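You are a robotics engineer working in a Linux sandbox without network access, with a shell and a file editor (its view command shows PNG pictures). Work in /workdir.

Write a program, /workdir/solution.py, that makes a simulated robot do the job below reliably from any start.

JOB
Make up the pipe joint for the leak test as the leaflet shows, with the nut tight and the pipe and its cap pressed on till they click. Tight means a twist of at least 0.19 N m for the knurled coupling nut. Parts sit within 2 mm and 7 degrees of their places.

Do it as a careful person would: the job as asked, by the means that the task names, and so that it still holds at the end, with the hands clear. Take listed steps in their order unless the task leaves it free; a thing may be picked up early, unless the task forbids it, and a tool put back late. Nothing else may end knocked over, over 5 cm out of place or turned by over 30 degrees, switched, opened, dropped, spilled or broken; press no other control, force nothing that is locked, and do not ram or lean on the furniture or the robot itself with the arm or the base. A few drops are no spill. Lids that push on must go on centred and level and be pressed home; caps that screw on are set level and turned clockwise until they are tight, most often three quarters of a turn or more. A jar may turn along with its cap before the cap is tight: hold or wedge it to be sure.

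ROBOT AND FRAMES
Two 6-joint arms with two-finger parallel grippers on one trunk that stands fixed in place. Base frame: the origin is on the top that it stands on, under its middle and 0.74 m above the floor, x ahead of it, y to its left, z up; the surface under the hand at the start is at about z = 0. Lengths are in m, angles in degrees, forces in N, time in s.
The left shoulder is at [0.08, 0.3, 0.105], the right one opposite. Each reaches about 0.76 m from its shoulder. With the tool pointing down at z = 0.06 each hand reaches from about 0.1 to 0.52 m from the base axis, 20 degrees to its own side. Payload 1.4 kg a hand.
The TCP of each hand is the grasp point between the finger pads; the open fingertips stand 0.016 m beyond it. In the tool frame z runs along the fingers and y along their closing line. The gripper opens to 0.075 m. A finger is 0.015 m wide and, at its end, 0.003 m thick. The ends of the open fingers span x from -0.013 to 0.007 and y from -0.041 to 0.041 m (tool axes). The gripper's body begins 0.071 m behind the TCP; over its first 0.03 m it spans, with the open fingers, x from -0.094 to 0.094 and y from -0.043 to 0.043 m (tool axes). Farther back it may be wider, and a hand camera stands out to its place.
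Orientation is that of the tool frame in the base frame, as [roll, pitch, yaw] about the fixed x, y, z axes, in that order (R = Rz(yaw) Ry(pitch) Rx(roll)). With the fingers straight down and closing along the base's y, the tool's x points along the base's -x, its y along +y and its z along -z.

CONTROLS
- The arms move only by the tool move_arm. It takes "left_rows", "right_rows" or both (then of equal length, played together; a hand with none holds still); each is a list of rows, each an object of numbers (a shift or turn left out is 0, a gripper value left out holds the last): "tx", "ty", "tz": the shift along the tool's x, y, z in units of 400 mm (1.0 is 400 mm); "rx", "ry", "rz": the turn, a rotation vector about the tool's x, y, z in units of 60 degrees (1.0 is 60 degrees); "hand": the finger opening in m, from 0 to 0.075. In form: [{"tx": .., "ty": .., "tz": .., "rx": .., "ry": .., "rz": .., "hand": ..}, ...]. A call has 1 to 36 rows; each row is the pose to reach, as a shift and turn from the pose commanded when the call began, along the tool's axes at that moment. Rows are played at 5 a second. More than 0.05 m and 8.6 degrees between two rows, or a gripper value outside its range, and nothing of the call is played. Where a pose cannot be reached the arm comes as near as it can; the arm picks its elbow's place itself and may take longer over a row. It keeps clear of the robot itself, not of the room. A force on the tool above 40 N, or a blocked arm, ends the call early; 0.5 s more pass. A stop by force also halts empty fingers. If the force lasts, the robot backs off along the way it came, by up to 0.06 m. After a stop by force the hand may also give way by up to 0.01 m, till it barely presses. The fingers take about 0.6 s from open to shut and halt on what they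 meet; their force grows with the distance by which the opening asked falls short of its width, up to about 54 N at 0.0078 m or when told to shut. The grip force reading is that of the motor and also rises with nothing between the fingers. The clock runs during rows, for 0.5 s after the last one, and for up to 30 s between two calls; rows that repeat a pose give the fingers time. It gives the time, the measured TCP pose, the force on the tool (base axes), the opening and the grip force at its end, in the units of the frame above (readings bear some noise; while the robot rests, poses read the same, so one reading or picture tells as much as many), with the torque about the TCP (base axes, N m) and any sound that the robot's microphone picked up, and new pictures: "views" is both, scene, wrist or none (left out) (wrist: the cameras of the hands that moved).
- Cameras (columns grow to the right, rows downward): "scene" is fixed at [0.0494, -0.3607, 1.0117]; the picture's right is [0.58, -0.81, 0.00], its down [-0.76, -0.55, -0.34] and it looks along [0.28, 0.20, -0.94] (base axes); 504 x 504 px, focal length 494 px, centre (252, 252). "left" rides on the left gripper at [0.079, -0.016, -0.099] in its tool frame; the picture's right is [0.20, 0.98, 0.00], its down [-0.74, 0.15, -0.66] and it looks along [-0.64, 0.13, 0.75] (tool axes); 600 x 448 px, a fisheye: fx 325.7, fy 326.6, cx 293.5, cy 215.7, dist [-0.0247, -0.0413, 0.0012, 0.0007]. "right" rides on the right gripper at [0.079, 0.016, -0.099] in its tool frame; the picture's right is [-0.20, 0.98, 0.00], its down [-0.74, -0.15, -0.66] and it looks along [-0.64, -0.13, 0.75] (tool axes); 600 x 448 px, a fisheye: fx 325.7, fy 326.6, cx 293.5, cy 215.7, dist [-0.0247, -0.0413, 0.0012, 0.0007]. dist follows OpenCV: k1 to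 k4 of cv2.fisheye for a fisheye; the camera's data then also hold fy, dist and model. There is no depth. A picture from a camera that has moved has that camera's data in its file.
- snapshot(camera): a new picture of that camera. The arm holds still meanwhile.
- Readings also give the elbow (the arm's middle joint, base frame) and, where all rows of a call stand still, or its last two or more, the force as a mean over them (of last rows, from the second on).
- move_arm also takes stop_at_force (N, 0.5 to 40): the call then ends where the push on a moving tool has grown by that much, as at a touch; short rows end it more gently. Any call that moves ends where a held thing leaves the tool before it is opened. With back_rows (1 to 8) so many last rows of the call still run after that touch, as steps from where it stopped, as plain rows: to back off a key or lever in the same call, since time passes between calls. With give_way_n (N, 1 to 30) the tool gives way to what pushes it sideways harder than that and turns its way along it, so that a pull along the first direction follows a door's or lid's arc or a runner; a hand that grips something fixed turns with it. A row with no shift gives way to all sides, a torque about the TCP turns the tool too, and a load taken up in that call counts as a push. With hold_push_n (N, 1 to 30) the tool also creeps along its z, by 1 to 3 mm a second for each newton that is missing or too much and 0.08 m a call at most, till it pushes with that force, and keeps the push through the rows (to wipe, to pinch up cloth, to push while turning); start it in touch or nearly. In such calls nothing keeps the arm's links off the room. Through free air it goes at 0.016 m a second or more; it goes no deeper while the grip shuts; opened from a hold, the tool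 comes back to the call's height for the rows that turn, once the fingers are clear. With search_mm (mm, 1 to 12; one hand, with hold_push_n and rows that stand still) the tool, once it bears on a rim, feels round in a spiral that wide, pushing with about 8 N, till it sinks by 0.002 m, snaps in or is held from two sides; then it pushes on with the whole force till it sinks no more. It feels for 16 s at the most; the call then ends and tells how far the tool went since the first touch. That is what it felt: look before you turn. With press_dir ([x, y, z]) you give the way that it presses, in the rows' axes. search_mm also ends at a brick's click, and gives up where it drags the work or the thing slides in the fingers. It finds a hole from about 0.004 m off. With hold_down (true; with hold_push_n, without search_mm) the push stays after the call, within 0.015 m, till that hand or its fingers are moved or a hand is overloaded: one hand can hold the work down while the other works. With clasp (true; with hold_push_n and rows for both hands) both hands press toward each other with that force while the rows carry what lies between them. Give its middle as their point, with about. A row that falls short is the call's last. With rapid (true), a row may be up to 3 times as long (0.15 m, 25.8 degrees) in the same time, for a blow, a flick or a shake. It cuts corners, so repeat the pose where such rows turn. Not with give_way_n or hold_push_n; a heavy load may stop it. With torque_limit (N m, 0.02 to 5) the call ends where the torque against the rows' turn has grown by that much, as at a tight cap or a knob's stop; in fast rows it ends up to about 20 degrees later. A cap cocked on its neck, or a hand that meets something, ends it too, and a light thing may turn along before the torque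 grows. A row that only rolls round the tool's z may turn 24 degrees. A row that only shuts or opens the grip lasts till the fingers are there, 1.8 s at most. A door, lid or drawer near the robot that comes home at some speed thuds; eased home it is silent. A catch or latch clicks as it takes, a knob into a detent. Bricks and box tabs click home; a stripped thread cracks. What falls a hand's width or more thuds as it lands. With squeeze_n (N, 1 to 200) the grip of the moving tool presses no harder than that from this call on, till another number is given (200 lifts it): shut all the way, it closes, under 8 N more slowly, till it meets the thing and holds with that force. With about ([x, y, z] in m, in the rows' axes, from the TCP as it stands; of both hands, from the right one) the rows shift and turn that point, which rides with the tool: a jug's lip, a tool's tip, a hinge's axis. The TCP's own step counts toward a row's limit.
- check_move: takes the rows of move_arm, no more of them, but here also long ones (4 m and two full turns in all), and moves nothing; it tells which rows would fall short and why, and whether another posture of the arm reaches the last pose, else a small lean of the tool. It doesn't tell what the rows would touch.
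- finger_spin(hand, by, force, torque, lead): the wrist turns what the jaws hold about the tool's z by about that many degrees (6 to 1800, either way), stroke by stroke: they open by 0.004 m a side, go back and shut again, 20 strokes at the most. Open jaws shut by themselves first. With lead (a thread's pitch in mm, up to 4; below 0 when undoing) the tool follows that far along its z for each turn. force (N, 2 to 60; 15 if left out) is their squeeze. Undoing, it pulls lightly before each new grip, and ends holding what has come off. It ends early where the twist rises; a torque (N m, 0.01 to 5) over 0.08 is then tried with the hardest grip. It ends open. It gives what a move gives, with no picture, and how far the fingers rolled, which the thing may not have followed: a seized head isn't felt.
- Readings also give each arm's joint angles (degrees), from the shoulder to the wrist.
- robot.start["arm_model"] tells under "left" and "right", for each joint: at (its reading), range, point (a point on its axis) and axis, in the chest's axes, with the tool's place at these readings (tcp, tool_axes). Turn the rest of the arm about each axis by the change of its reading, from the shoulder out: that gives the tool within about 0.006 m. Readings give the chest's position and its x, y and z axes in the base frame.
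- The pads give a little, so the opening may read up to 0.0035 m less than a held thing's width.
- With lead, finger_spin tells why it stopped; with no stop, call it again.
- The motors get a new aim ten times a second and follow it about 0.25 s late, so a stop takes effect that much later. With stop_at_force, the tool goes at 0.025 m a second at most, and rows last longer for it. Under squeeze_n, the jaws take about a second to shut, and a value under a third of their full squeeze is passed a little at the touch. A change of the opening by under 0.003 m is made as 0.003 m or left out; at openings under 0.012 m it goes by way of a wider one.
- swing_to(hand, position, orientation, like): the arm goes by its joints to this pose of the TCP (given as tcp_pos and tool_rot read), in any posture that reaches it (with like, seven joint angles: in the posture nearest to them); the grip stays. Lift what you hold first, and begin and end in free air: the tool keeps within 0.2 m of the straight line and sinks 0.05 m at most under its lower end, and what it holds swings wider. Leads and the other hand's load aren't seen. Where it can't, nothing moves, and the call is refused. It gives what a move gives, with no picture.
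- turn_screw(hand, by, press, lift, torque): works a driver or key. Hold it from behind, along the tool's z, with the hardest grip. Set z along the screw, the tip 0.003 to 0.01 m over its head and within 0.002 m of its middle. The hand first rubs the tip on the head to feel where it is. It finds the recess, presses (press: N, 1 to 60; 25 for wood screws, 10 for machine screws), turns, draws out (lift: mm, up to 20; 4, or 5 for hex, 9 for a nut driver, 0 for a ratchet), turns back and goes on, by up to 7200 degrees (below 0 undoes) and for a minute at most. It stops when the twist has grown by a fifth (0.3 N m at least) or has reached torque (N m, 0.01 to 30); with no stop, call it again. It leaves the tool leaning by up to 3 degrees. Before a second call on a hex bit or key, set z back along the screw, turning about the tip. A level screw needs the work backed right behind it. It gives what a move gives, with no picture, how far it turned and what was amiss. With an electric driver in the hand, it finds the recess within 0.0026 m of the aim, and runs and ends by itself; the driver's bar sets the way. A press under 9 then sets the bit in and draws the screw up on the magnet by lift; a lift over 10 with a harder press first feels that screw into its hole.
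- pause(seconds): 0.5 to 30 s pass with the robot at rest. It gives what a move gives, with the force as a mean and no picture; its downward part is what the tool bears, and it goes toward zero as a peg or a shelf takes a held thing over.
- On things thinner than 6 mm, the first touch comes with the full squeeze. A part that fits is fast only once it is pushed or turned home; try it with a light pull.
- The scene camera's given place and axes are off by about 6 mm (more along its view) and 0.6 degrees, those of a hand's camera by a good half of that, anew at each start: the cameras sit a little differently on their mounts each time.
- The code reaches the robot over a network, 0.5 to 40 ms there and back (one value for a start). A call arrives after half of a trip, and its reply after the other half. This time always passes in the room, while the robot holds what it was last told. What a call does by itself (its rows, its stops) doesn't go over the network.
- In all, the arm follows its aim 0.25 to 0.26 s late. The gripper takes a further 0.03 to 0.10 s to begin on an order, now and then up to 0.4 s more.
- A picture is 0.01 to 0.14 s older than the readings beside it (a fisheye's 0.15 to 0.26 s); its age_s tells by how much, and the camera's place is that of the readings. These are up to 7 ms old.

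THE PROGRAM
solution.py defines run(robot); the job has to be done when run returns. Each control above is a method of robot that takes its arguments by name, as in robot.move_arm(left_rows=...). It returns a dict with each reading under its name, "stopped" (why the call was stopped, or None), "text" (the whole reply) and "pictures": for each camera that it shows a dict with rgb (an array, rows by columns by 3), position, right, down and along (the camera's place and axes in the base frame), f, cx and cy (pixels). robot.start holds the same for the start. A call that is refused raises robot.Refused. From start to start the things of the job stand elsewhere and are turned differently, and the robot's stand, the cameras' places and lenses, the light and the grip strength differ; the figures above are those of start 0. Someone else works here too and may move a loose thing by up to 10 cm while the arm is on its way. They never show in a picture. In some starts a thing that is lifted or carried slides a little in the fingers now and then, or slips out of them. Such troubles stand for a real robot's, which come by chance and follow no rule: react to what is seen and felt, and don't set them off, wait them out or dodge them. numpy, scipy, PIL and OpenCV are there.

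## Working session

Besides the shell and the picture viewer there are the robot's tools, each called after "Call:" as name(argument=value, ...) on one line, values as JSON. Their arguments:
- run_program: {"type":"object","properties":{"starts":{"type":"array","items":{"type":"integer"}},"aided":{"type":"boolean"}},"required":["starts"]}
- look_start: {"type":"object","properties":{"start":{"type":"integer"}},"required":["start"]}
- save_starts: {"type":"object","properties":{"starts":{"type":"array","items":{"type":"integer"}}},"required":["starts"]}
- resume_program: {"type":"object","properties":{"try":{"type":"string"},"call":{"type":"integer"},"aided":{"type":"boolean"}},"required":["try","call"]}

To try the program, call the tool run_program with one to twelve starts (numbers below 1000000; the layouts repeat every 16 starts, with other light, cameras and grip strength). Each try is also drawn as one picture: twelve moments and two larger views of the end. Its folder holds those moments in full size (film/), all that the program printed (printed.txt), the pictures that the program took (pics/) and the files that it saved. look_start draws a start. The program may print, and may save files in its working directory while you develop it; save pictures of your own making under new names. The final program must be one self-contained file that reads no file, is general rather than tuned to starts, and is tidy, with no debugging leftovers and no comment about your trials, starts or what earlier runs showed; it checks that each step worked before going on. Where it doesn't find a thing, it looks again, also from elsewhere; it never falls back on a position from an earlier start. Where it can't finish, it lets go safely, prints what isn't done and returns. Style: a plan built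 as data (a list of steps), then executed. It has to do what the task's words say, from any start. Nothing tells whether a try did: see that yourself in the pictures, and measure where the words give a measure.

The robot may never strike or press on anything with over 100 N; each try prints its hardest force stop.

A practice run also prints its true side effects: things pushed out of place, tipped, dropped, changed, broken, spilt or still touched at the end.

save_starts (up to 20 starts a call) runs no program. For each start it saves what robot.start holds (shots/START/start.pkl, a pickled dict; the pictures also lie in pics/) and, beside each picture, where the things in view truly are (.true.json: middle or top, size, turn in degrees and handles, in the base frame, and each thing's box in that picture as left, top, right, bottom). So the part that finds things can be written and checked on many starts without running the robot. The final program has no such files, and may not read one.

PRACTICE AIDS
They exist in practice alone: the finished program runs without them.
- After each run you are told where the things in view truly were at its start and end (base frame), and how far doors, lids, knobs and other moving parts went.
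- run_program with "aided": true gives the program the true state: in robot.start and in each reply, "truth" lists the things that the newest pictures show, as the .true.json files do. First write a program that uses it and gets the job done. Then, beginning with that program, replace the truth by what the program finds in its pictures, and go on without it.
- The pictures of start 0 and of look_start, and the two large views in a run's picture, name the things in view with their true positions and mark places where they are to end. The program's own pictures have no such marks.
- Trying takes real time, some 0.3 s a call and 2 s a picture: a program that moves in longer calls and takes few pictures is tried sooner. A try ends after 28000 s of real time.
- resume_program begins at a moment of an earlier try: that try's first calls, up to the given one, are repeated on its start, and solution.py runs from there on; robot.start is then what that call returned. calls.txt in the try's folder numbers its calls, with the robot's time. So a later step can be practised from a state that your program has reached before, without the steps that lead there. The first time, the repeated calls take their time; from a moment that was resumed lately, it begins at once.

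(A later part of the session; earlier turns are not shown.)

View /workdir/runs/002_start1/pics/000_scene.png

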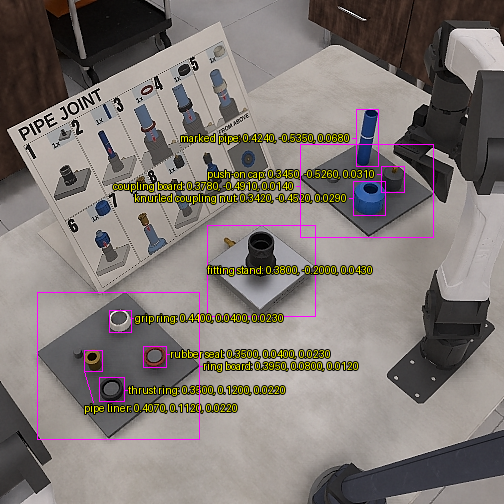

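```bash
cd /workdir; ls -R runs; python3 - <<'E'
import pickle,cv2,numpy as np
ims=[]
for i in (0,6,15,1):
    s=pickle.load(open(f'shots/{i}/start.pkl','rb'))
    ims.append(np.hstack([s['pictures']['left']['rgb'],s['pictures']['right']['rgb']]))
    print({k:v for k,v in s['pictures']['left'].items() if k!='rgb'})
cv2.imwrite('/tmp/a.png',np.vstack(ims)[...,::-1])
E
```

```text
runs:
002_start1

runs/002_start1:
pics

runs/002_start1/pics:
000_left.json
000_left.png
000_right.json
000_right.png
000_scene.json
000_scene.png
{'position': array([0.3187, 0.2801, 0.2175]), 'right': array([-0.2027,  0.9792, -0.0032]), 'down': array([0.7458, 0.1565, 0.6475]), 'along': array([ 0.6346,  0.1289, -0.762 ]), 'f': 325.7, 'cx': 293.5, 'cy': 215.7, 'fy': 326.6, 'dist': array([-0.0247, -0.0413,  0.0012,  0.0007]), 'model': 'fisheye', 'age_s': 0.213}
{'position': array([0.3217, 0.2805, 0.2157]), 'right': array([-0.2024,  0.9793, -0.0033]), 'down': array([0.7442, 0.1561, 0.6495]), 'along': array([ 0.6366,  0.129 , -0.7603]), 'f': 325.7, 'cx': 293.5, 'cy': 215.7, 'fy': 326.6, 'dist': array([-0.0247, -0.0413,  0.0012,  0.0007]), 'model': 'fisheye', 'age_s': 0.198}
{'position': array([0.3197, 0.2799, 0.2174]), 'right': array([-0.2031,  0.9792, -0.0016]), 'down': array([0.7473, 0.156 , 0.6458]), 'along': array([ 0.6327,  0.13  , -0.7635]), 'f': 325.7, 'cx': 293.5, 'cy': 215.7, 'fy': 326.6, 'dist': array([-0.0247, -0.0413,  0.0012,  0.0007]), 'model': 'fisheye', 'age_s': 0.201}
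{'position': array([0.319 , 0.2812, 0.2125]), 'right': array([-0.2033,  0.9791, -0.0014]), 'down': array([0.7475, 0.1561, 0.6457]), 'along': array([ 0.6324,  0.1302, -0.7636]), 'f': 325.7, 'cx': 293.5, 'cy': 215.7, 'fy': 326.6, 'dist': array([-0.0247, -0.0413,  0.0012,  0.0007]), 'model': 'fisheye', 'age_s': 0.223}
```

View /tmp/a.png

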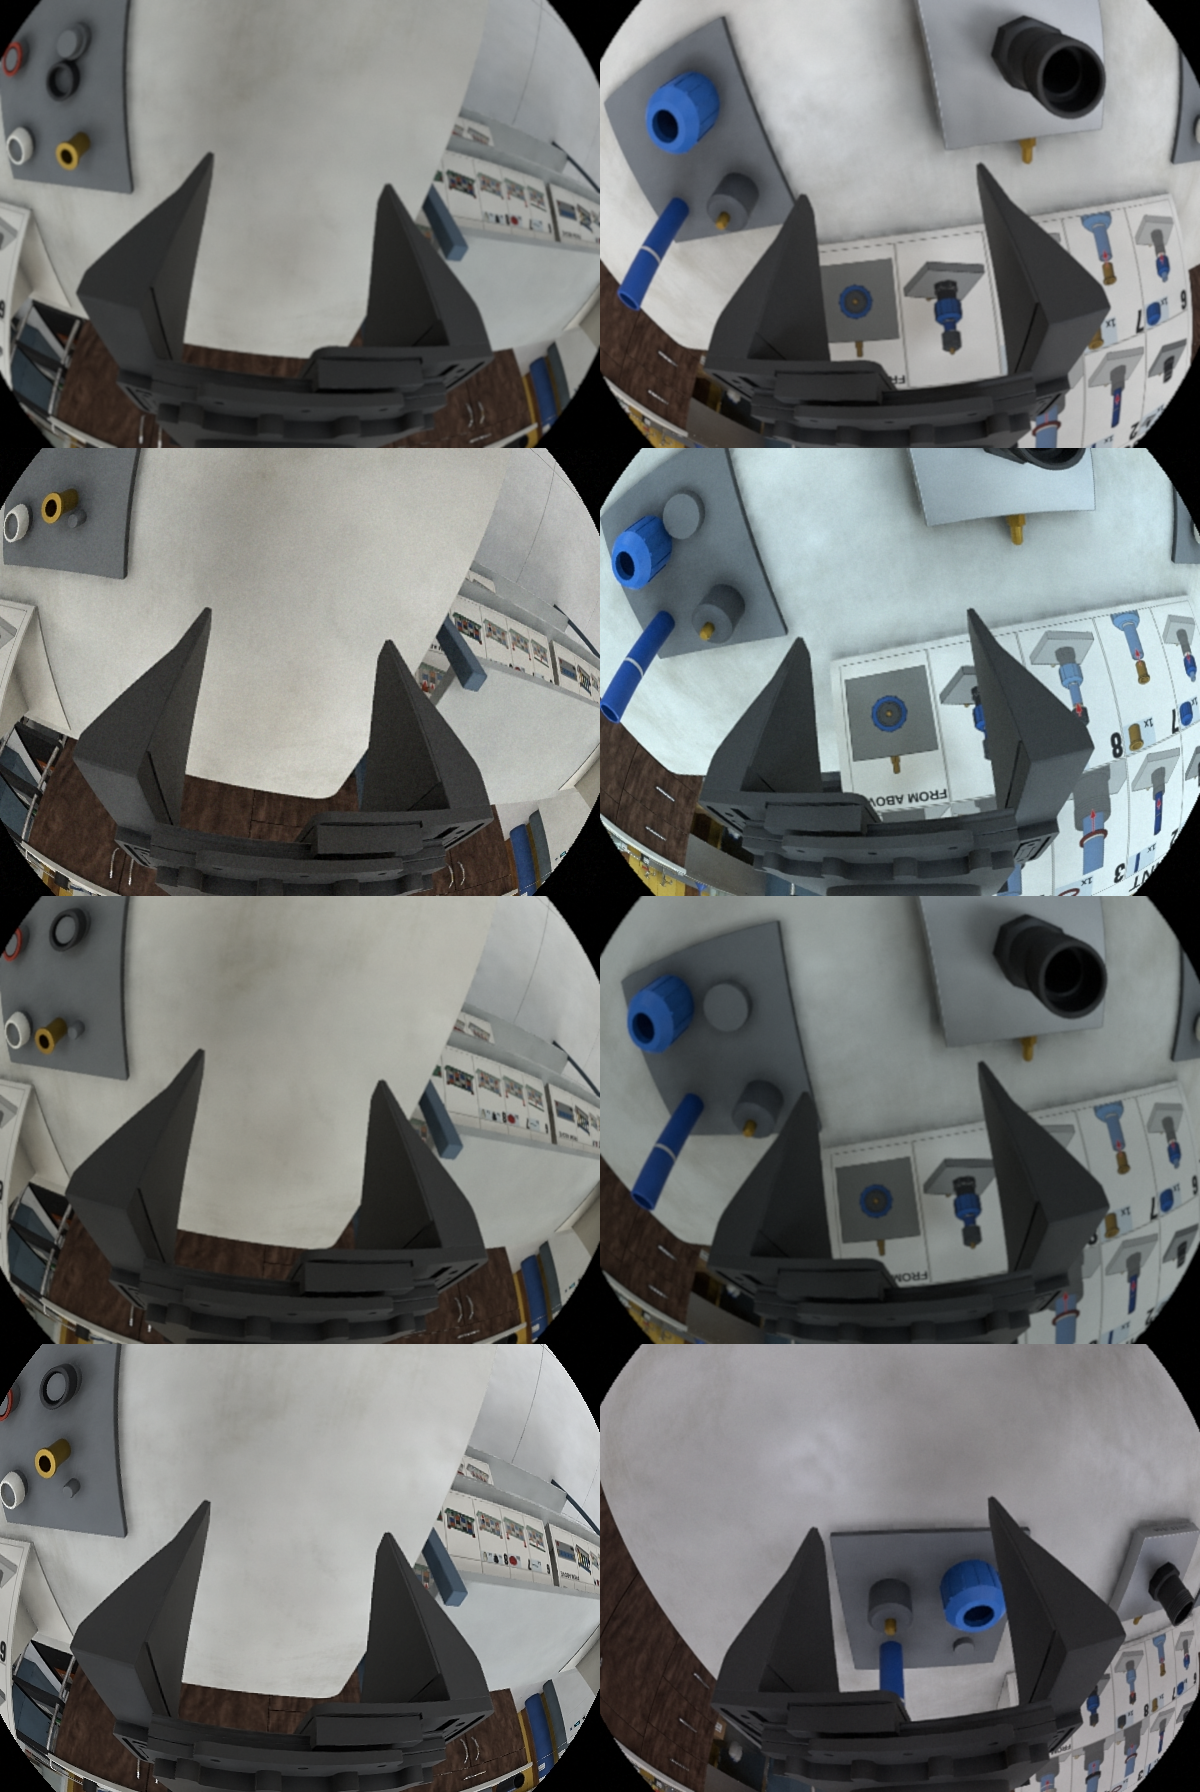

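```bash
mkdir -p /workdir/dev; cd /workdir/dev; cat > kin.py <<'E'
import numpy as np, pickle
from scipy.spatial.transform import Rotation as Rot
from scipy.optimize import least_squares
IDX=[0,1,3,4,5,6]
class Kin:
    def __init__(s,m,chest):
        s.at=np.array(m['at'])[IDX]; s.rng=np.array(m['range'])[IDX]
        s.pt=np.array(m['point'])[IDX]+chest; s.ax=np.array(m['axis'])[IDX]
        s.ax/=np.linalg.norm(s.ax,axis=1)[:,None]
        s.tcp=np.array(m['tcp'])+chest; s.R=Rot.from_matrix(np.array(m['tool_axes']).T).as_matrix()
    def fk(s,q):
        R=np.eye(3);t=np.zeros(3)
        for i in range(6):
            Ri=Rot.from_rotvec(s.ax[i]*np.radians(q[i]-s.at[i])).as_matrix()
            t=t+R@(s.pt[i]-Ri@s.pt[i]);R=R@Ri
        return R@s.tcp+t,R@s.R
    def ik(s,p,R,q0=None,margin=2):
        def f(q):
            a,B=s.fk(q); return np.r_[(a-p)*1000,np.degrees(Rot.from_matrix(B@R.T).as_rotvec())*3]
        lo,hi=s.rng[:,0]+margin,s.rng[:,1]-margin
        q0=np.clip(s.at if q0 is None else q0,lo+.1,hi-.1)
        r=least_squares(f,q0,bounds=(lo,hi))
        return r.x,np.linalg.norm(r.fun)
def ori(head,tilt):
    R0=np.diag([-1.,1,-1])
    return Rot.from_euler('z',head,degrees=True).as_matrix()@Rot.from_euler('y',-tilt,degrees=True).as_matrix()@R0
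def load(i=0):
    s=pickle.load(open(f'/workdir/shots/{i}/start.pkl','rb'))
    return {h:Kin(s['arm_model'][h],np.array(s['chest position'])) for h in('left','right')}
E
cat > t1.py <<'E'
from kin import *
K=load()
np.set_printoptions(precision=0,suppress=True,linewidth=150)
print(ori(0,30).round(2))
def scan(h,name,p,dh=0):
    base=np.array([0.06,0.3 if h=='left' else -0.3])
    head=np.degrees(np.arctan2(p[1]-base[1],p[0]-base[0]))+dh
    out=[]
    for t in range(-10,61,5):
        q,e=K[h].ik(np.array(p),ori(head,t))
        if e<0.5: out.append((t,q))
    print(h,name,p,dh,'r=%.3f'%np.hypot(*(np.array(p[:2])-base)),[t for t,q in out][:1],[t for t,q in out][-1:], out[0][1] if out else None)
for x in (0.38,0.28):
  for z in (0.09,0.12,0.15,0.18,0.2,0.23,0.26):
    scan('right','stand',[x,-0.2,z])
for z in (0.12,0.15,0.18):
  for dh in (-90,-45,45,90): scan('right','stand',[0.38,-0.2,z],dh)
for z in (0.09,0.15,0.2):scan('left','stand',[0.38,-0.2,z])
for h in('right','left'):
  for p in ([0.44,0.04],[0.35,0.12],[0.455,0.14],[0.25,0.04]):
    for z in (0.03,0.1):scan(h,'ring',p+[z])
for p in ([0.445,-0.52,0.11],[0.445,-0.52,0.16],[0.445,-0.52,0.22],[0.28,-0.53,0.03],[0.45,-0.44,0.03]):scan('right','coup',p)
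E
python3 t1.py
```

```text
[[-1.  0.  0.]
 [ 0.  1.  0.]
 [-0.  0. -1.]]
right stand [0.38, -0.2, 0.09] 0 r=0.335 [-10] [60] [17. 34. 71. 85. 90.  0.]
right stand [0.38, -0.2, 0.12] 0 r=0.335 [-5] [60] [17. 29. 70. 86. 90.  0.]
right stand [0.38, -0.2, 0.15] 0 r=0.335 [5] [60] [17. 20. 75. 80. 90.  0.]
right stand [0.38, -0.2, 0.18] 0 r=0.335 [10] [60] [17. 16. 73. 81. 90.  0.]
right stand [0.38, -0.2, 0.2] 0 r=0.335 [15] [60] [17. 12. 73. 80. 90.  0.]
right stand [0.38, -0.2, 0.23] 0 r=0.335 [20] [60] [17. 10. 69. 81. 90.  0.]
right stand [0.38, -0.2, 0.26] 0 r=0.335 [25] [60] [17.  8. 65. 82. 90.  0.]
right stand [0.28, -0.2, 0.09] 0 r=0.242 [-10] [60] [ 24.  13. 101.  76.  90.   0.]
right stand [0.28, -0.2, 0.12] 0 r=0.242 [-10] [60] [24. 12. 95. 83. 90.  0.]
right stand [0.28, -0.2, 0.15] 0 r=0.242 [-5] [60] [24.  8. 92. 85. 90.  0.]
right stand [0.28, -0.2, 0.18] 0 r=0.242 [5] [60] [24. -0. 92. 84. 90.  0.]
right stand [0.28, -0.2, 0.2] 0 r=0.242 [10] [60] [24. -4. 90. 84. 90.  0.]
right stand [0.28, -0.2, 0.23] 0 r=0.242 [15] [60] [24. -6. 85. 86. 90.  0.]
right stand [0.28, -0.2, 0.26] 0 r=0.242 [25] [60] [ 24. -12.  84.  83.  90.   0.]
right stand [0.38, -0.2, 0.12] -90 r=0.335 [-10] [40] [ 5. 16. 90. 76. 80. 78.]
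right stand [0.38, -0.2, 0.12] -45 r=0.335 [-5] [60] [11. 25. 76. 83. 87. 39.]
right stand [0.38, -0.2, 0.12] 45 r=0.335 [-5] [60] [ 24.  25.  76.  83.  93. -39.]
right stand [0.38, -0.2, 0.12] 90 r=0.335 [-10] [40] [ 30.  16.  90.  76. 100. -78.]
right stand [0.38, -0.2, 0.15] -90 r=0.335 [-10] [20] [ 5. 16. 82. 83. 80. 78.]
right stand [0.38, -0.2, 0.15] -45 r=0.335 [0] [60] [13. 22. 73. 85. 90. 40.]
right stand [0.38, -0.2, 0.15] 45 r=0.335 [0] [60] [ 22.  22.  73.  85.  90. -40.]
right stand [0.38, -0.2, 0.15] 90 r=0.335 [-10] [20] [ 30.  16.  82.  83. 100. -78.]
right stand [0.38, -0.2, 0.18] -90 r=0.335 [] [] None
right stand [0.38, -0.2, 0.18] -45 r=0.335 [10] [60] [16. 16. 73. 84. 97. 43.]
right stand [0.38, -0.2, 0.18] 45 r=0.335 [10] [60] [ 19.  16.  73.  84.  83. -43.]
right stand [0.38, -0.2, 0.18] 90 r=0.335 [] [] None
left stand [0.38, -0.2, 0.09] 0 r=0.594 [35] [60] [57. 63. 21. 61. 90. -0.]
left stand [0.38, -0.2, 0.15] 0 r=0.594 [45] [60] [57. 46. 43. 46. 90. -0.]
left stand [0.38, -0.2, 0.2] 0 r=0.594 [50] [60] [57. 44. 38. 48. 90. -0.]
right ring [0.44, 0.04, 0.03] 0 r=0.510 [15] [60] [42. 56. 43. 66. 90.  0.]
right ring [0.44, 0.04, 0.1] 0 r=0.510 [20] [60] [42. 52. 35. 73. 90.  0.]
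right ring [0.35, 0.12, 0.03] 0 r=0.510 [15] [60] [55. 56. 43. 66. 90.  0.]
right ring [0.35, 0.12, 0.1] 0 r=0.510 [20] [60] [55. 52. 35. 73. 90.  0.]
right ring [0.455, 0.14, 0.03] 0 r=0.591 [30] [60] [48. 66. 26. 57. 90.  0.]
right ring [0.455, 0.14, 0.1] 0 r=0.591 [40] [60] [48. 50. 46. 44. 90.  0.]
right ring [0.25, 0.04, 0.03] 0 r=0.389 [-10] [60] [61. 50. 57. 83. 90.  0.]
right ring [0.25, 0.04, 0.1] 0 r=0.389 [0] [60] [61. 38. 59. 82. 90.  0.]
left ring [0.44, 0.04, 0.03] 0 r=0.460 [5] [60] [34. 53. 48. 73. 90. -0.]
left ring [0.44, 0.04, 0.1] 0 r=0.460 [10] [60] [34. 49. 40. 81. 90. -0.]
left ring [0.35, 0.12, 0.03] 0 r=0.341 [-10] [60] [32. 37. 79. 73. 90. -0.]
left ring [0.35, 0.12, 0.1] 0 r=0.341 [-5] [60] [32. 30. 73. 82. 90. -0.]
left ring [0.455, 0.14, 0.03] 0 r=0.426 [-5] [60] [22. 56. 45. 84. 90. -0.]
left ring [0.455, 0.14, 0.1] 0 r=0.426 [5] [60] [22. 43. 50. 82. 90. -0.]
left ring [0.25, 0.04, 0.03] 0 r=0.322 [-10] [60] [54. 33. 86. 71. 90. -0.]
left ring [0.25, 0.04, 0.1] 0 r=0.322 [-10] [60] [54. 31. 74. 86. 90. -0.]
right coup [0.445, -0.52, 0.11] 0 r=0.443 [10] [60] [-30.  43.  49.  79.  90.   0.]
right coup [0.445, -0.52, 0.16] 0 r=0.443 [15] [60] [-30.  40.  41.  84.  90.   0.]
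right coup [0.445, -0.52, 0.22] 0 r=0.443 [25] [60] [-30.  34.  39.  83.  90.   0.]
right coup [0.28, -0.53, 0.03] 0 r=0.318 [-10] [60] [-46.  32.  88.  70.  90.   0.]
right coup [0.45, -0.44, 0.03] 0 r=0.414 [-5] [60] [-20.  52.  53.  80.  90.   0.]
```

```bash
cd /workdir; cat > dev/base.py <<'E'
import numpy as np, pickle, os, time
from scipy.spatial.transform import Rotation as Rot
def ori(head,tilt):
    return Rot.from_euler('z',head,degrees=True).as_matrix()@Rot.from_euler('y',-tilt,degrees=True).as_matrix()@np.diag([-1.,1,-1])
class A:
    def __init__(s,robot,h='right'):
        s.r=robot;s.h=h;s.last=robot.start;s.log=[]
    def pose(s):
        return np.array(s.last[s.h+'_tcp_pos']),Rot.from_euler('xyz',s.last[s.h+'_tool_rot'],degrees=True).as_matrix()
    def call(s,name,tag='',**kw):
        r=getattr(s.r,name)(**kw)
        if s.h+'_tcp_pos' in r: s.last=r
        s.log.append((tag,name,kw,dict(r)))
        h=s.h
        print(tag,name,'t',r.get('t'),r.get(h+'_tcp_pos'),r.get(h+'_tool_rot'),'F',r.get(h+'_ft_force'),'T',r.get(h+'_ft_torque'),'o',r.get(h+'_opening'),r.get(h+'_gripper_force'),'stop',r.get('stopped'))
        return r
    def rel(s,d,dR=np.eye(3),hand=None,step=0.03,astep=7,hold=0,tag='',**kw):
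        p,R=s.pose()
        t=R.T@np.array(d,float); rv=np.degrees(R.T@Rot.from_matrix(dR).as_rotvec())
        n=int(max(1,np.ceil(np.linalg.norm(t)/step),np.ceil(np.linalg.norm(rv)/astep)))
        rows=[]
        for i in list(range(1,n+1))+[n]*hold:
            k=i/n
            row=dict(zip(('tx','ty','tz','rx','ry','rz'),map(float,np.r_[t*k/0.4,rv*k/60])))
            if hand is not None: row['hand']=hand
            rows.append(row)
        return s.call('move_arm',tag,**{s.h+'_rows':rows},**kw)
    def go(s,p1,R1,**kw):
        p,R=s.pose()
        return s.rel(np.array(p1)-p,R1@R.T,**kw)
    def save(s,name='log.pkl'):
        pickle.dump(s.log,open(name,'wb'))
def head(p,h='right'):
    return np.degrees(np.arctan2(p[1]-(0.3 if h=='left' else -0.3),p[0]-0.06))
E
cat dev/base.py > solution.py; cat >> solution.py <<'E'
def run(robot):
    print(os.getcwd(), os.path.exists('/workdir/dev/base.py'), dir(robot))
    a=A(robot)
    T={t['name']:np.array(t['centre']) for t in robot.start['truth']} if isinstance(robot.start['truth'],list) else None
    print(robot.start['truth'])
    r=a.rel([0,0,0.06],Rot.from_euler('y',-15,degrees=True).as_matrix(),views='wrist')
    print({k:v for k,v in r.items() if k!='pictures'})
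    S=T['fitting stand']
    for z,t in ((0.2,25),(0.15,25),(0.12,25),(0.12,0),(0.15,40)):
        p=[S[0],S[1],z]
        a.go(p,ori(head(p),t),tag='stand')
        a.go(p,ori(head(p),t),tag='stand',views='wrist')
    p=[S[0],S[1],0.2]
    a.go(p,ori(head(p),25))
    for d in ([0.001,0,0],[0,0.001,0],[0,0,0.001],[-0.001,0,0],[0,-0.001,0],[0,0,-0.001]):
        for i in range(6): a.rel(d,tag='step%s'%d)
    a.call('pause',seconds=2)
    for n,t in (('rubber seal',20),('grip ring',25),('thrust ring',25),('pipe liner',35)):
        c=T[n]
        for z in (0.13,0.065):
            p=[c[0],c[1],z]
            a.go(p,ori(head(p),t+(5 if z>0.1 else 0)),tag=n)
            a.go(p,ori(head(p),t+(5 if z>0.1 else 0)),tag=n,views='wrist')
    a.rel([0,0,0.12],Rot.from_euler('y',0,degrees=True).as_matrix())
    p=[0.33,-0.2,0.2];a.go(p,ori(head(p),25))
    for n,t,zs in (('marked pipe',25,(0.22,0.16)),('knurled coupling nut',20,(0.16,0.09)),('push-on cap',20,(0.16,))):
        c=T[n]
        for z in zs:
            p=[c[0],c[1],z]
            a.go(p,ori(head(p),t),tag=n)
            a.go(p,ori(head(p),t),tag=n,views='wrist')
    for o in (0.05,0.03,0.0):
        a.rel([0,0,0],hand=o,views='wrist',hold=3)
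    a.save()
E
```

```text
(no output)
```

Call:
run_program(starts=[3], aided=true)

```text
start 3: the program ran to its end; ended at 79 s after 80 calls; force stops 0; side effects: none; picture: runs/003_start3/film.png
truly, at the start (base frame, m): fitting stand middle [0.28, -0.2, 0.043], turned -90.0 degrees; rubber seal middle [0.25, 0.04, 0.023], turned -90.0 degrees; thrust ring middle [0.25, 0.12, 0.022], turned -90.0 degrees; grip ring middle [0.34, 0.04, 0.023], turned -90.0 degrees; pipe liner middle [0.302, 0.126, 0.022], turned -116.0 degrees; marked pipe middle [0.337, -0.523, 0.068], turned -100.0 degrees; knurled coupling nut middle [0.281, -0.529, 0.029], turned -103.0 degrees; push-on cap middle [0.352, -0.444, 0.031], turned -100.0 degrees; coupling board middle [0.295, -0.474, 0.014], turned -100.0 degrees; ring board middle [0.295, 0.08, 0.012], turned -90.0 degrees
truly, at the end (base frame, m): fitting stand middle [0.28, -0.2, 0.043], turned -90.0 degrees; rubber seal middle [0.25, 0.04, 0.023], turned -90.0 degrees; thrust ring middle [0.25, 0.12, 0.022], turned -90.0 degrees; grip ring middle [0.34, 0.04, 0.023], turned -90.0 degrees; pipe liner middle [0.302, 0.126, 0.022], turned -116.0 degrees; marked pipe middle [0.338, -0.522, 0.068], turned -100.0 degrees; knurled coupling nut middle [0.3, -0.493, 0.029], turned -104.0 degrees; push-on cap middle [0.352, -0.444, 0.031], turned -100.0 degrees; coupling board middle [0.296, -0.475, 0.014], turned -100.0 degrees; ring board middle [0.295, 0.08, 0.012], turned -90.0 degrees; pipe joint leaflet middle [0.529, -0.193, 0.133], turned -88.0 degrees
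0.1 stop None
pipe liner move_arm t 57.2 [0.3024, 0.125, 0.1304] [179.9, 40.0, -119.6] F [0.8, 1.6, -0.4] T [-0.01, -0.01, -0.02] o 0.0751 0.0 stop None
pipe liner move_arm t 58.3 [0.3018, 0.1292, 0.0717] [179.9, 36.0, -119.6] F [-1.9, -4.6, -1.5] T [0.0, 0.0, 0.05] o 0.0751 0.1 stop None
pipe liner move_arm t 59.0 [0.303, 0.1263, 0.0649] [180.0, 35.1, -119.6] F [-0.5, -1.2, -0.2] T [0.03, 0.03, -0.01] o 0.0751 0.0 stop None
 move_arm t 60.3 [0.303, 0.1244, 0.1838] [180.0, 35.3, -119.6] F [-2.3, -3.0, -2.2] T [0.09, -0.04, -0.02] o 0.0751 0.0 stop None
 move_arm t 63.0 [0.33, -0.1963, 0.2011] [-179.3, 24.9, -159.7] F [1.2, 1.3, 1.6] T [0.02, -0.04, -0.04] o 0.0751 0.1 stop None
marked pipe move_arm t 65.8 [0.3378, -0.5234, 0.2195] [180.0, 24.9, 141.9] F [-2.1, 2.6, -3.4] T [-0.05, -0.02, 0.04] o 0.0751 0.1 stop None
marked pipe move_arm t 66.5 [0.3372, -0.5239, 0.2196] [179.9, 25.0, 140.9] F [-0.2, -0.4, -0.4] T [-0.02, 0.0, 0.05] o 0.0751 0.0 stop None
marked pipe move_arm t 67.4 [0.336, -0.5234, 0.1609] [179.9, 24.7, 140.8] F [2.3, -2.0, 0.8] T [0.05, 0.03, 0.04] o 0.0751 0.1 stop None
marked pipe move_arm t 68.1 [0.3359, -0.5222, 0.1584] [179.9, 24.6, 141.0] F [1.2, -1.8, -0.6] T [0.02, 0.03, 0.03] o 0.0751 0.0 stop None
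knurled coupling nut move_arm t 69.0 [0.2847, -0.5302, 0.1611] [-179.7, 20.8, 134.4] F [1.3, -2.0, 0.4] T [-0.03, -0.05, 0.0] o 0.0751 0.1 stop None
knurled coupling nut move_arm t 69.8 [0.2791, -0.5303, 0.1593] [-179.8, 19.9, 133.7] F [1.3, 0.5, 0.0] T [-0.04, -0.03, -0.01] o 0.0751 0.0 stop None
knurled coupling nut move_arm t 70.9 [0.2876, -0.5342, 0.1069] [178.8, 22.7, 133.8] F [0.3, -1.0, 8.6] T [0.11, -0.3, 0.07] o 0.0751 0.0 stop None
knurled coupling nut move_arm t 71.6 [0.2902, -0.5346, 0.1058] [178.7, 24.1, 133.6] F [-1.5, -0.9, 13.4] T [0.17, -0.63, 0.17] o 0.0751 0.1 stop None
push-on cap move_arm t 73.1 [0.339, -0.437, 0.1257] [179.8, 12.9, 153.0] F [-4.7, 1.7, -2.6] T [0.01, -0.05, -0.02] o 0.0751 0.0 stop None
push-on cap move_arm t 74.0 [0.3525, -0.4427, 0.1569] [179.8, 18.9, 153.6] F [-2.9, 0.2, -2.8] T [0.02, -0.03, 0.01] o 0.0751 0.0 stop None
 move_arm t 75.5 [0.3535, -0.4433, 0.1589] [179.9, 19.6, 153.9] F [0.4, -0.1, 0.7] T [0.02, 0.03, -0.02] o 0.05 0.0 stop None
 move_arm t 77.1 [0.3532, -0.4432, 0.1589] [179.9, 19.5, 153.9] F [-0.9, 0.2, -0.4] T [0.0, -0.04, -0.01] o 0.0299 0.0 stop None
 move_arm t 78.6 [0.3534, -0.4432, 0.1591] [179.9, 19.6, 153.9] F [-1.2, 0.6, -0.4] T [-0.03, 0.0, 0.05] o 0.0 39.3 stop None
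```

```bash
cd /workdir; ls runs/003_start3 runs/003_start3/pics | head -30; cut -c1-1500 runs/003_start3/printed.txt | sed -n '1p;3,4p'; cut -c1-170 runs/003_start3/printed.txt | sed -n '5,66p'; head -5 runs/003_start3/calls.txt
```

```text
runs/003_start3:
calls.txt
film
film.png
log.pkl
pics
printed.txt
solution.py

runs/003_start3/pics:
000_left.json
000_left.png
000_right.json
000_right.png
000_scene.json
000_scene.png
001_right.json
001_right.png
003_right.json
003_right.png
006_right.json
006_right.png
008_right.json
008_right.png
010_right.json
010_right.png
013_right.json
013_right.png
058_right.json
058_right.png
/workdir/runs/003_start3 True ['Refused', '__class__', '__delattr__', '__dict__', '__dir__', '__doc__', '__eq__', '__firstlineno__', '__format__', '__ge__', '__getattr__', '__getattribute__', '__getstate__', '__gt__', '__hash__', '__init__', '__init_subclass__', '__le__', '__lt__', '__module__', '__ne__', '__new__', '__reduce__', '__reduce_ex__', '__repr__', '__setattr__', '__sizeof__', '__static_attributes__', '__str__', '__subclasshook__', '__weakref__', '_answer', '_n', 'start']
 move_arm t 1.3 [0.1815, -0.5326, 0.18] [-179.7, 14.2, 179.8] F [1.2, 0.3, -0.2] T [-0.02, 0.09, -0.04] o 0.0751 0.1 stop None
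{'stopped': None, 'text': "t: 1.3\nleft_tcp_pos: [0.3928, 0.2964, 0.1178]\nleft_tool_rot: [-179.7, -1.7, 179.9]\nleft_ft_force: [0.9, -0.6, 0.5]\nleft_ft_torque: [-0.02, 0.04, -0.01]\nleft_opening: 0.0751\nleft_gripper_force: 0.0\nleft_joint angles: [0.4, 25.1, 0.0, 75.8, 80.7, 89.7, 0.4]\nleft_elbow: [0.192, 0.299, 0.3441]\nright_tcp_pos: [0.1815, -0.5326, 0.18]\nright_tool_rot: [-179.7, 14.2, 179.8]\nright_ft_force: [1.2, 0.3, -0.2]\nright_ft_torque: [-0.02, 0.09, -0.04]\nright_opening: 0.0751\nright_gripper_force: 0.1\nright_joint angles: [-62.0, -2.7, 0.0, 93.4, 82.2, 77.7, -61.0]\nright_elbow: [0.0641, -0.3072, 0.3688]\nright joints allow a turn about the tool's z of: [190.0, -50.0]\nchest position: [0.0001, 0.0, 0.1051]\nchest axes: [[1.0, 0.0, 0.0], [0.0, 1.0, 0.0], [0.0, 0.0, 1.0]]", 't': 1.3, 'left_tcp_pos': [0.3928, 0.2964, 0.1178], 'left_tool_rot': [-179.7, -1.7, 179.9], 'left_ft_force': [0.9, -0.6, 0.5], 'left_ft_torque': [-0.02, 0.04, -0.01], 'left_opening': 0.0751, 'left_gripper_force': 0.0, 'left_joint angles': [0.4, 25.1, 0.0, 75.8, 80.7, 89.7, 0.4], 'left_elbow': [0.192, 0.299, 0.3441], 'right_tcp_pos': [0.1815, -0.5326, 0.18], 'right_tool_rot': [-179.7, 14.2, 179.8], 'right_ft_force': [1.2, 0.3, -0.2], 'right_ft_torque': [-0.02, 0.09, -0.04], 'right_opening': 0.0751, 'right_gripper_force': 0.1, 'right_joint angles': [-62.0, -2.7, 0.0, 93.4, 82.2, 77.7, -61.0], 'right_elbow': [0.0641, -0.3072, 0.3688], "right joints allow a turn about the tool's z of": [190.0
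stand move_arm t 4.2 [0.2749, -0.2003, 0.2019] [-179.8, 25.0, -155.5] F [-1.1, -1.1, -2.1] T [-0.01, 0.0, 0.05] o 0.0751 0.1 stop None
stand move_arm t 4.9 [0.2801, -0.1991, 0.1998] [-179.9, 24.9, -155.6] F [-1.6, -0.4, -2.7] T [0.0, 0.01, 0.01] o 0.0751 0.1 stop None
stand move_arm t 5.8 [0.2845, -0.2001, 0.1517] [-179.8, 25.5, -155.3] F [2.8, 1.9, 2.6] T [-0.05, 0.08, -0.02] o 0.0751 0.0 stop None
stand move_arm t 6.6 [0.2806, -0.2001, 0.1492] [-179.9, 25.1, -155.2] F [3.0, 0.2, 3.2] T [0.0, 0.03, 0.05] o 0.0751 0.0 stop None
stand move_arm t 7.3 [0.2799, -0.2003, 0.1209] [179.8, 25.1, -155.9] F [1.5, 0.8, 2.4] T [-0.08, 0.08, 0.0] o 0.0751 0.0 stop None
stand move_arm t 8.1 [0.2797, -0.1994, 0.1205] [179.8, 25.1, -155.8] F [-0.9, 0.1, 0.7] T [0.0, 0.03, 0.01] o 0.0751 0.0 stop None
stand move_arm t 9.4 [0.2777, -0.2012, 0.1184] [180.0, -0.1, -155.6] F [-3.4, -2.0, -1.5] T [0.03, -0.02, 0.0] o 0.0751 0.1 stop None
stand move_arm t 10.1 [0.2805, -0.1998, 0.1193] [180.0, -0.1, -155.5] F [-0.2, -0.7, -0.1] T [0.01, 0.0, 0.0] o 0.0751 0.2 stop None
stand move_arm t 12.1 [0.2816, -0.1997, 0.1511] [-179.7, 39.8, -155.3] F [2.1, 1.8, 2.6] T [-0.05, 0.09, -0.07] o 0.0751 0.1 stop None
stand move_arm t 12.8 [0.2795, -0.1998, 0.1498] [-179.7, 39.9, -155.2] F [1.1, 0.1, 1.1] T [-0.01, 0.0, 0.04] o 0.0751 0.1 stop None
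 move_arm t 14.2 [0.2799, -0.1997, 0.1981] [179.8, 25.3, -155.7] F [-3.0, -0.7, -3.5] T [0.05, -0.06, 0.09] o 0.0751 0.2 stop None
step[0.001, 0, 0] move_arm t 14.9 [0.2801, -0.1989, 0.1981] [179.7, 25.3, -155.6] F [-1.2, -0.5, -0.9] T [0.03, 0.0, 0.04] o 0.0751 0.1 stop None
step[0.001, 0, 0] move_arm t 15.6 [0.2813, -0.1991, 0.1985] [179.7, 25.3, -155.8] F [-1.3, -0.7, -1.5] T [0.01, 0.0, 0.0] o 0.0751 0.1 stop None
step[0.001, 0, 0] move_arm t 16.3 [0.2818, -0.1988, 0.1987] [179.7, 25.3, -155.8] F [-0.5, 0.1, -0.4] T [0.03, -0.01, 0.0] o 0.0751 0.1 stop None
step[0.001, 0, 0] move_arm t 17.0 [0.2825, -0.1986, 0.199] [179.7, 25.3, -155.8] F [-0.3, -0.4, -2.1] T [0.04, -0.03, 0.0] o 0.0751 0.0 stop None
step[0.001, 0, 0] move_arm t 17.7 [0.2839, -0.1992, 0.1981] [179.7, 25.1, -155.9] F [-1.0, 0.1, -0.7] T [0.0, 0.01, -0.01] o 0.0751 0.0 stop None
step[0.001, 0, 0] move_arm t 18.4 [0.2844, -0.199, 0.1982] [179.7, 25.0, -155.9] F [0.0, 0.7, -2.0] T [-0.04, 0.01, -0.01] o 0.0751 0.0 stop None
step[0, 0.001, 0] move_arm t 19.1 [0.2843, -0.1991, 0.1982] [179.7, 25.0, -155.9] F [-1.2, 0.2, -1.4] T [0.02, -0.01, 0.0] o 0.0751 0.1 stop None
step[0, 0.001, 0] move_arm t 19.9 [0.2842, -0.1978, 0.1982] [179.7, 25.0, -155.8] F [-1.0, -0.3, -1.6] T [-0.03, 0.04, 0.0] o 0.0751 0.1 stop None
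step[0, 0.001, 0] move_arm t 20.6 [0.2851, -0.1973, 0.198] [179.7, 24.9, -155.8] F [-0.3, -0.3, -1.0] T [-0.01, 0.03, 0.0] o 0.0751 0.1 stop None
step[0, 0.001, 0] move_arm t 21.3 [0.2845, -0.1965, 0.198] [179.7, 24.9, -155.8] F [-0.1, -0.8, -0.7] T [0.04, 0.02, 0.01] o 0.0751 0.0 stop None
step[0, 0.001, 0] move_arm t 22.0 [0.2842, -0.1956, 0.1977] [179.7, 24.9, -155.8] F [0.3, -1.4, -1.3] T [0.02, 0.03, 0.05] o 0.0751 0.1 stop None
step[0, 0.001, 0] move_arm t 22.7 [0.2839, -0.1947, 0.198] [179.7, 24.9, -155.7] F [-1.2, -1.5, 0.0] T [0.01, 0.04, 0.03] o 0.0751 0.0 stop None
step[0, 0, 0.001] move_arm t 23.4 [0.2839, -0.1947, 0.1981] [179.7, 25.0, -155.7] F [-0.3, -0.7, -0.9] T [-0.01, 0.01, -0.01] o 0.0751 0.0 stop None
step[0, 0, 0.001] move_arm t 24.1 [0.285, -0.1941, 0.1993] [179.7, 25.1, -155.7] F [-0.7, -0.2, -0.9] T [0.02, 0.02, -0.01] o 0.0751 0.0 stop None
step[0, 0, 0.001] move_arm t 24.9 [0.2858, -0.194, 0.2007] [179.7, 25.3, -155.8] F [-0.7, -0.7, -0.9] T [0.0, -0.03, 0.02] o 0.0751 0.1 stop None
step[0, 0, 0.001] move_arm t 25.6 [0.2858, -0.1939, 0.2021] [179.7, 25.4, -155.8] F [-0.2, -1.7, -1.2] T [0.03, -0.04, -0.01] o 0.0751 0.1 stop None
step[0, 0, 0.001] move_arm t 26.3 [0.2857, -0.1941, 0.2034] [179.7, 25.4, -155.8] F [-0.5, -1.6, -2.2] T [0.02, -0.03, 0.01] o 0.0751 0.0 stop None
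step[0, 0, 0.001] move_arm t 27.0 [0.2859, -0.1937, 0.2046] [179.7, 25.4, -155.8] F [-1.4, -0.8, -1.0] T [0.0, 0.02, 0.01] o 0.0751 0.1 stop None
step[-0.001, 0, 0] move_arm t 27.7 [0.2852, -0.1941, 0.2046] [179.7, 25.3, -155.8] F [0.2, -1.4, -2.0] T [0.03, -0.02, 0.04] o 0.0751 0.0 stop None
step[-0.001, 0, 0] move_arm t 28.4 [0.2849, -0.1936, 0.2046] [179.7, 25.3, -155.8] F [0.4, -1.3, -1.0] T [0.03, 0.01, 0.04] o 0.0751 0.0 stop None
step[-0.001, 0, 0] move_arm t 29.1 [0.2842, -0.1934, 0.2049] [179.7, 25.3, -155.8] F [0.1, -0.7, -0.2] T [0.05, -0.03, 0.0] o 0.0751 0.1 stop None
step[-0.001, 0, 0] move_arm t 29.9 [0.2837, -0.1934, 0.2054] [179.6, 25.4, -155.8] F [-0.3, -0.4, 0.2] T [0.0, -0.05, 0.01] o 0.0751 0.1 stop None
step[-0.001, 0, 0] move_arm t 30.6 [0.2821, -0.1925, 0.2057] [179.7, 25.5, -155.8] F [2.5, 0.6, 2.6] T [-0.04, 0.01, 0.07] o 0.0751 0.1 stop None
step[-0.001, 0, 0] move_arm t 31.3 [0.282, -0.1924, 0.2057] [179.6, 25.5, -155.8] F [1.0, -0.5, 0.9] T [-0.01, -0.01, 0.01] o 0.0751 0.0 stop None
step[0, -0.001, 0] move_arm t 32.0 [0.2806, -0.1938, 0.2052] [179.6, 25.3, -155.9] F [0.2, 0.2, 0.1] T [0.01, -0.05, -0.01] o 0.0751 0.1 stop None
step[0, -0.001, 0] move_arm t 32.7 [0.281, -0.1947, 0.2052] [179.6, 25.4, -155.9] F [-0.5, 0.6, 0.0] T [0.0, 0.0, -0.03] o 0.0751 0.0 stop None
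step[0, -0.001, 0] move_arm t 33.4 [0.2808, -0.1955, 0.206] [179.7, 25.5, -155.9] F [-1.6, 0.2, -2.2] T [0.04, -0.02, -0.07] o 0.0751 0.1 stop None
step[0, -0.001, 0] move_arm t 34.1 [0.2809, -0.1962, 0.2059] [179.8, 25.5, -156.0] F [-0.5, 1.7, 0.7] T [-0.01, 0.01, -0.04] o 0.0751 0.0 stop None
step[0, -0.001, 0] move_arm t 34.8 [0.281, -0.197, 0.2058] [179.8, 25.5, -155.9] F [1.1, 1.5, 0.5] T [0.02, 0.03, -0.01] o 0.0751 0.1 stop None
step[0, -0.001, 0] move_arm t 35.5 [0.2806, -0.1985, 0.2063] [179.9, 25.5, -155.9] F [0.0, 1.3, 0.6] T [-0.02, -0.05, -0.04] o 0.0751 0.0 stop None
step[0, 0, -0.001] move_arm t 36.3 [0.2797, -0.1991, 0.2048] [180.0, 25.2, -155.8] F [-1.4, -0.4, -2.7] T [0.0, 0.01, 0.09] o 0.0751 0.0 stop None
step[0, 0, -0.001] move_arm t 37.0 [0.2792, -0.2001, 0.2038] [179.9, 25.1, -155.9] F [0.7, 1.9, 1.1] T [0.0, -0.02, -0.04] o 0.0751 0.1 stop None
step[0, 0, -0.001] move_arm t 37.7 [0.2791, -0.2002, 0.203] [179.9, 25.0, -155.9] F [0.0, 0.3, 1.1] T [0.0, 0.02, -0.01] o 0.0751 0.0 stop None
step[0, 0, -0.001] move_arm t 38.4 [0.2795, -0.1998, 0.2023] [179.9, 25.1, -155.9] F [0.2, 0.9, 0.7] T [-0.02, 0.03, -0.01] o 0.0751 0.1 stop None
step[0, 0, -0.001] move_arm t 39.1 [0.2792, -0.2, 0.2006] [179.9, 25.0, -155.9] F [1.3, 0.4, 1.1] T [-0.04, 0.04, -0.03] o 0.0751 0.2 stop None
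step[0, 0, -0.001] move_arm t 39.8 [0.2794, -0.1998, 0.2] [179.9, 25.1, -155.9] F [2.6, 0.2, 3.3] T [-0.05, 0.06, -0.02] o 0.0751 0.1 stop None
 pause t 42.3 [0.2794, -0.2002, 0.1997] [179.9, 25.0, -155.9] F [0.6, 1.1, 1.5] T [-0.04, 0.04, -0.01] o 0.0751 0.1 stop None
rubber seal move_arm t 44.6 [0.2509, 0.0382, 0.1315] [-180.0, 24.9, -119.7] F [-0.8, 0.1, -0.8] T [-0.07, 0.03, -0.11] o 0.0751 0.1 stop None
rubber seal move_arm t 45.4 [0.2483, 0.0415, 0.13] [-179.9, 25.0, -118.8] F [-0.9, -1.8, -1.2] T [0.02, 0.04, -0.03] o 0.0751 0.1 stop None
rubber seal move_arm t 46.5 [0.2502, 0.0433, 0.0675] [-179.9, 20.7, -118.7] F [0.4, 1.6, 1.4] T [-0.09, 0.02, -0.01] o 0.0751 0.0 stop None
rubber seal move_arm t 47.2 [0.2505, 0.0406, 0.0639] [180.0, 20.0, -119.0] F [-0.2, -0.5, 0.0] T [0.0, -0.06, -0.02] o 0.0751 0.1 stop None
grip ring move_arm t 48.5 [0.3393, 0.0373, 0.1293] [-180.0, 30.1, -129.5] F [-2.3, -3.0, -2.5] T [0.0, -0.05, -0.06] o 0.0751 0.1 stop None
grip ring move_arm t 49.2 [0.3407, 0.0392, 0.1286] [180.0, 30.0, -129.5] F [-2.3, -1.8, -0.9] T [-0.01, -0.04, 0.0] o 0.0751 0.1 stop None
grip ring move_arm t 50.4 [0.3404, 0.0417, 0.0678] [179.7, 24.9, -129.8] F [0.5, 1.2, 1.4] T [-0.08, 0.03, -0.02] o 0.0751 0.1 stop None
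grip ring move_arm t 51.1 [0.3395, 0.0405, 0.0635] [-179.9, 24.8, -129.7] F [4.4, 4.3, 0.9] T [-0.05, 0.07, 0.0] o 0.0751 0.1 stop None
thrust ring move_arm t 52.7 [0.2499, 0.1168, 0.1276] [179.9, 29.6, -114.4] F [-2.5, -5.8, -2.1] T [0.1, -0.03, -0.06] o 0.0751 0.1 stop None
thrust ring move_arm t 53.4 [0.2483, 0.1199, 0.1302] [-179.8, 30.1, -114.2] F [-1.8, -3.0, -1.4] T [0.0, 0.03, 0.02] o 0.0751 0.2 stop None
thrust ring move_arm t 54.5 [0.2511, 0.1221, 0.0689] [180.0, 25.3, -114.2] F [-1.1, -0.5, 1.2] T [-0.05, 0.0, -0.06] o 0.0751 0.0 stop None
thrust ring move_arm t 55.2 [0.2502, 0.1198, 0.0625] [179.9, 25.0, -114.2] F [1.7, 5.3, 1.7] T [-0.06, 0.03, -0.05] o 0.0751 0.0 stop None
pipe liner move_arm t 56.5 [0.3006, 0.1257, 0.1247] [-179.8, 39.1, -119.4] F [2.1, 5.5, 2.5] T [-0.04, 0.04, 0.08] o 0.0751 0.1 stop None
pipe liner move_arm t 57.2 [0.3024, 0.125, 0.1304] [179.9, 40.0, -119.6] F [0.8, 1.6, -0.4] T [-0.01, -0.01, -0.02] o 0.0751 0.0 stop None
1 1.3 s move_arm
2 4.2 s move_arm
3 4.9 s move_arm
4 5.8 s move_arm
5 6.6 s move_arm
```

View /workdir/runs/003_start3/film.png

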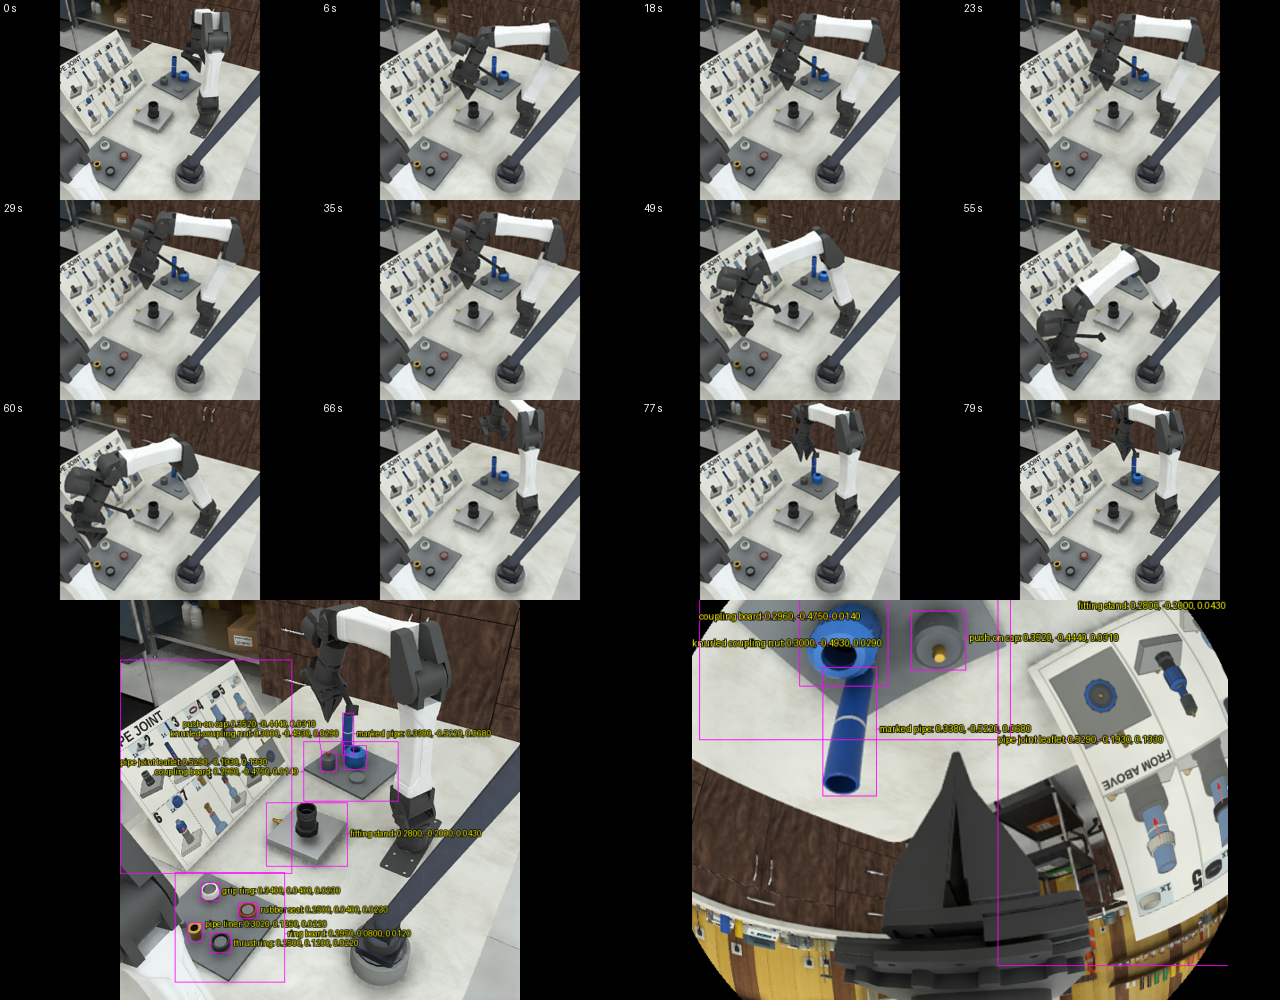

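```bash
cd /workdir; cat > dev/sheet.py <<'E'
import sys,pickle,cv2,numpy as np
def sheet(ims,cols,out,labels=None):
    h,w=ims[0].shape[:2]
    rows=(len(ims)+cols-1)//cols
    W=np.zeros((rows*h,cols*w,3),np.uint8)
    for i,im in enumerate(ims):
        im=np.ascontiguousarray(im).copy()
        if labels: cv2.putText(im,str(labels[i]),(5,15),0,0.5,(255,255,0),1)
        W[i//cols*h:i//cols*h+im.shape[0],i%cols*w:i%cols*w+im.shape[1]]=im
    cv2.imwrite(out,W[...,::-1])
E
cd dev; python3 - <<'E'
from sheet import *
L=pickle.load(open('../runs/003_start3/log.pkl','rb'))
P=[(i,l[0],l[3]['pictures']['right']['rgb']) for i,l in enumerate(L) if l[3].get('pictures')]
print(len(P), L[2][3].keys()); print(L[2][3]['truth'])
sheet([p[2] for p in P[1:10]],3,'/tmp/a.png',[p[:2] for p in P[1:10]])
sheet([p[2] for p in P[10:22]],3,'/tmp/b.png',[p[:2] for p in P[10:22]])
E
```

```text
22 dict_keys(['stopped', 'text', 't', 'left_tcp_pos', 'left_tool_rot', 'left_ft_force', 'left_ft_torque', 'left_opening', 'left_gripper_force', 'left_joint angles', 'left_elbow', 'right_tcp_pos', 'right_tool_rot', 'right_ft_force', 'right_ft_torque', 'right_opening', 'right_gripper_force', 'right_joint angles', 'right_elbow', "right joints allow a turn about the tool's z of", 'chest position', 'chest axes', 'truth', 'pictures'])
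[{'name': 'fitting stand', 'centre': [0.28, -0.2, 0.043], 'size': [0.13, 0.156, 0.085], 'yaw': -90.0, 'tilt': 0, 'foot_top_z': [0.0, 0.085]}, {'name': 'rubber seal', 'centre': [0.25, 0.04, 0.023], 'size': [0.034, 0.034, 0.005], 'yaw': -90.0, 'tilt': 0, 'foot_top_z': [0.02, 0.025]}, {'name': 'thrust ring', 'centre': [0.25, 0.12, 0.022], 'size': [0.034, 0.034, 0.012], 'yaw': -90.0, 'tilt': 0, 'foot_top_z': [0.016, 0.028]}, {'name': 'grip ring', 'centre': [0.34, 0.04, 0.023], 'size': [0.035, 0.035, 0.013], 'yaw': -90.0, 'tilt': 0, 'foot_top_z': [0.016, 0.029]}, {'name': 'pipe liner', 'centre': [0.302, 0.126, 0.022], 'size': [0.025, 0.025, 0.027], 'yaw': -116.0, 'tilt': 0, 'foot_top_z': [0.008, 0.035]}, {'name': 'marked pipe', 'centre': [0.337, -0.523, 0.068], 'size': [0.025, 0.025, 0.12], 'yaw': -100.0, 'tilt': 0, 'foot_top_z': [0.008, 0.128]}, {'name': 'knurled coupling nut', 'centre': [0.281, -0.529, 0.029], 'size': [0.054, 0.054, 0.042], 'yaw': -103.0, 'tilt': 0, 'foot_top_z': [0.008, 0.05]}, {'name': 'push-on cap', 'centre': [0.352, -0.444, 0.031], 'size': [0.039, 0.039, 0.046], 'yaw': -100.0, 'tilt': 0, 'foot_top_z': [0.008, 0.054]}, {'name': 'ring board', 'centre': [0.295, 0.08, 0.012], 'size': [0.17, 0.19, 0.024], 'yaw': -90.0, 'tilt': 0, 'foot_top_z': [0.0, 0.024]}, {'name': 'pipe joint leaflet', 'centre': [0.529, -0.193, 0.133], 'size': [0.42, 0.193, 0.265], 'yaw': -88.0, 'tilt': 0, 'foot_top_z': [0.0, 0.265]}, {'name': 'coupling board', 'centre': [0.295, -0.474, 0.014], 'size': [0.17, 0.19, 0.028], 'yaw': -100.0, 'tilt': 0, 'foot_top_z': [0.0, 0.028]}]
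```

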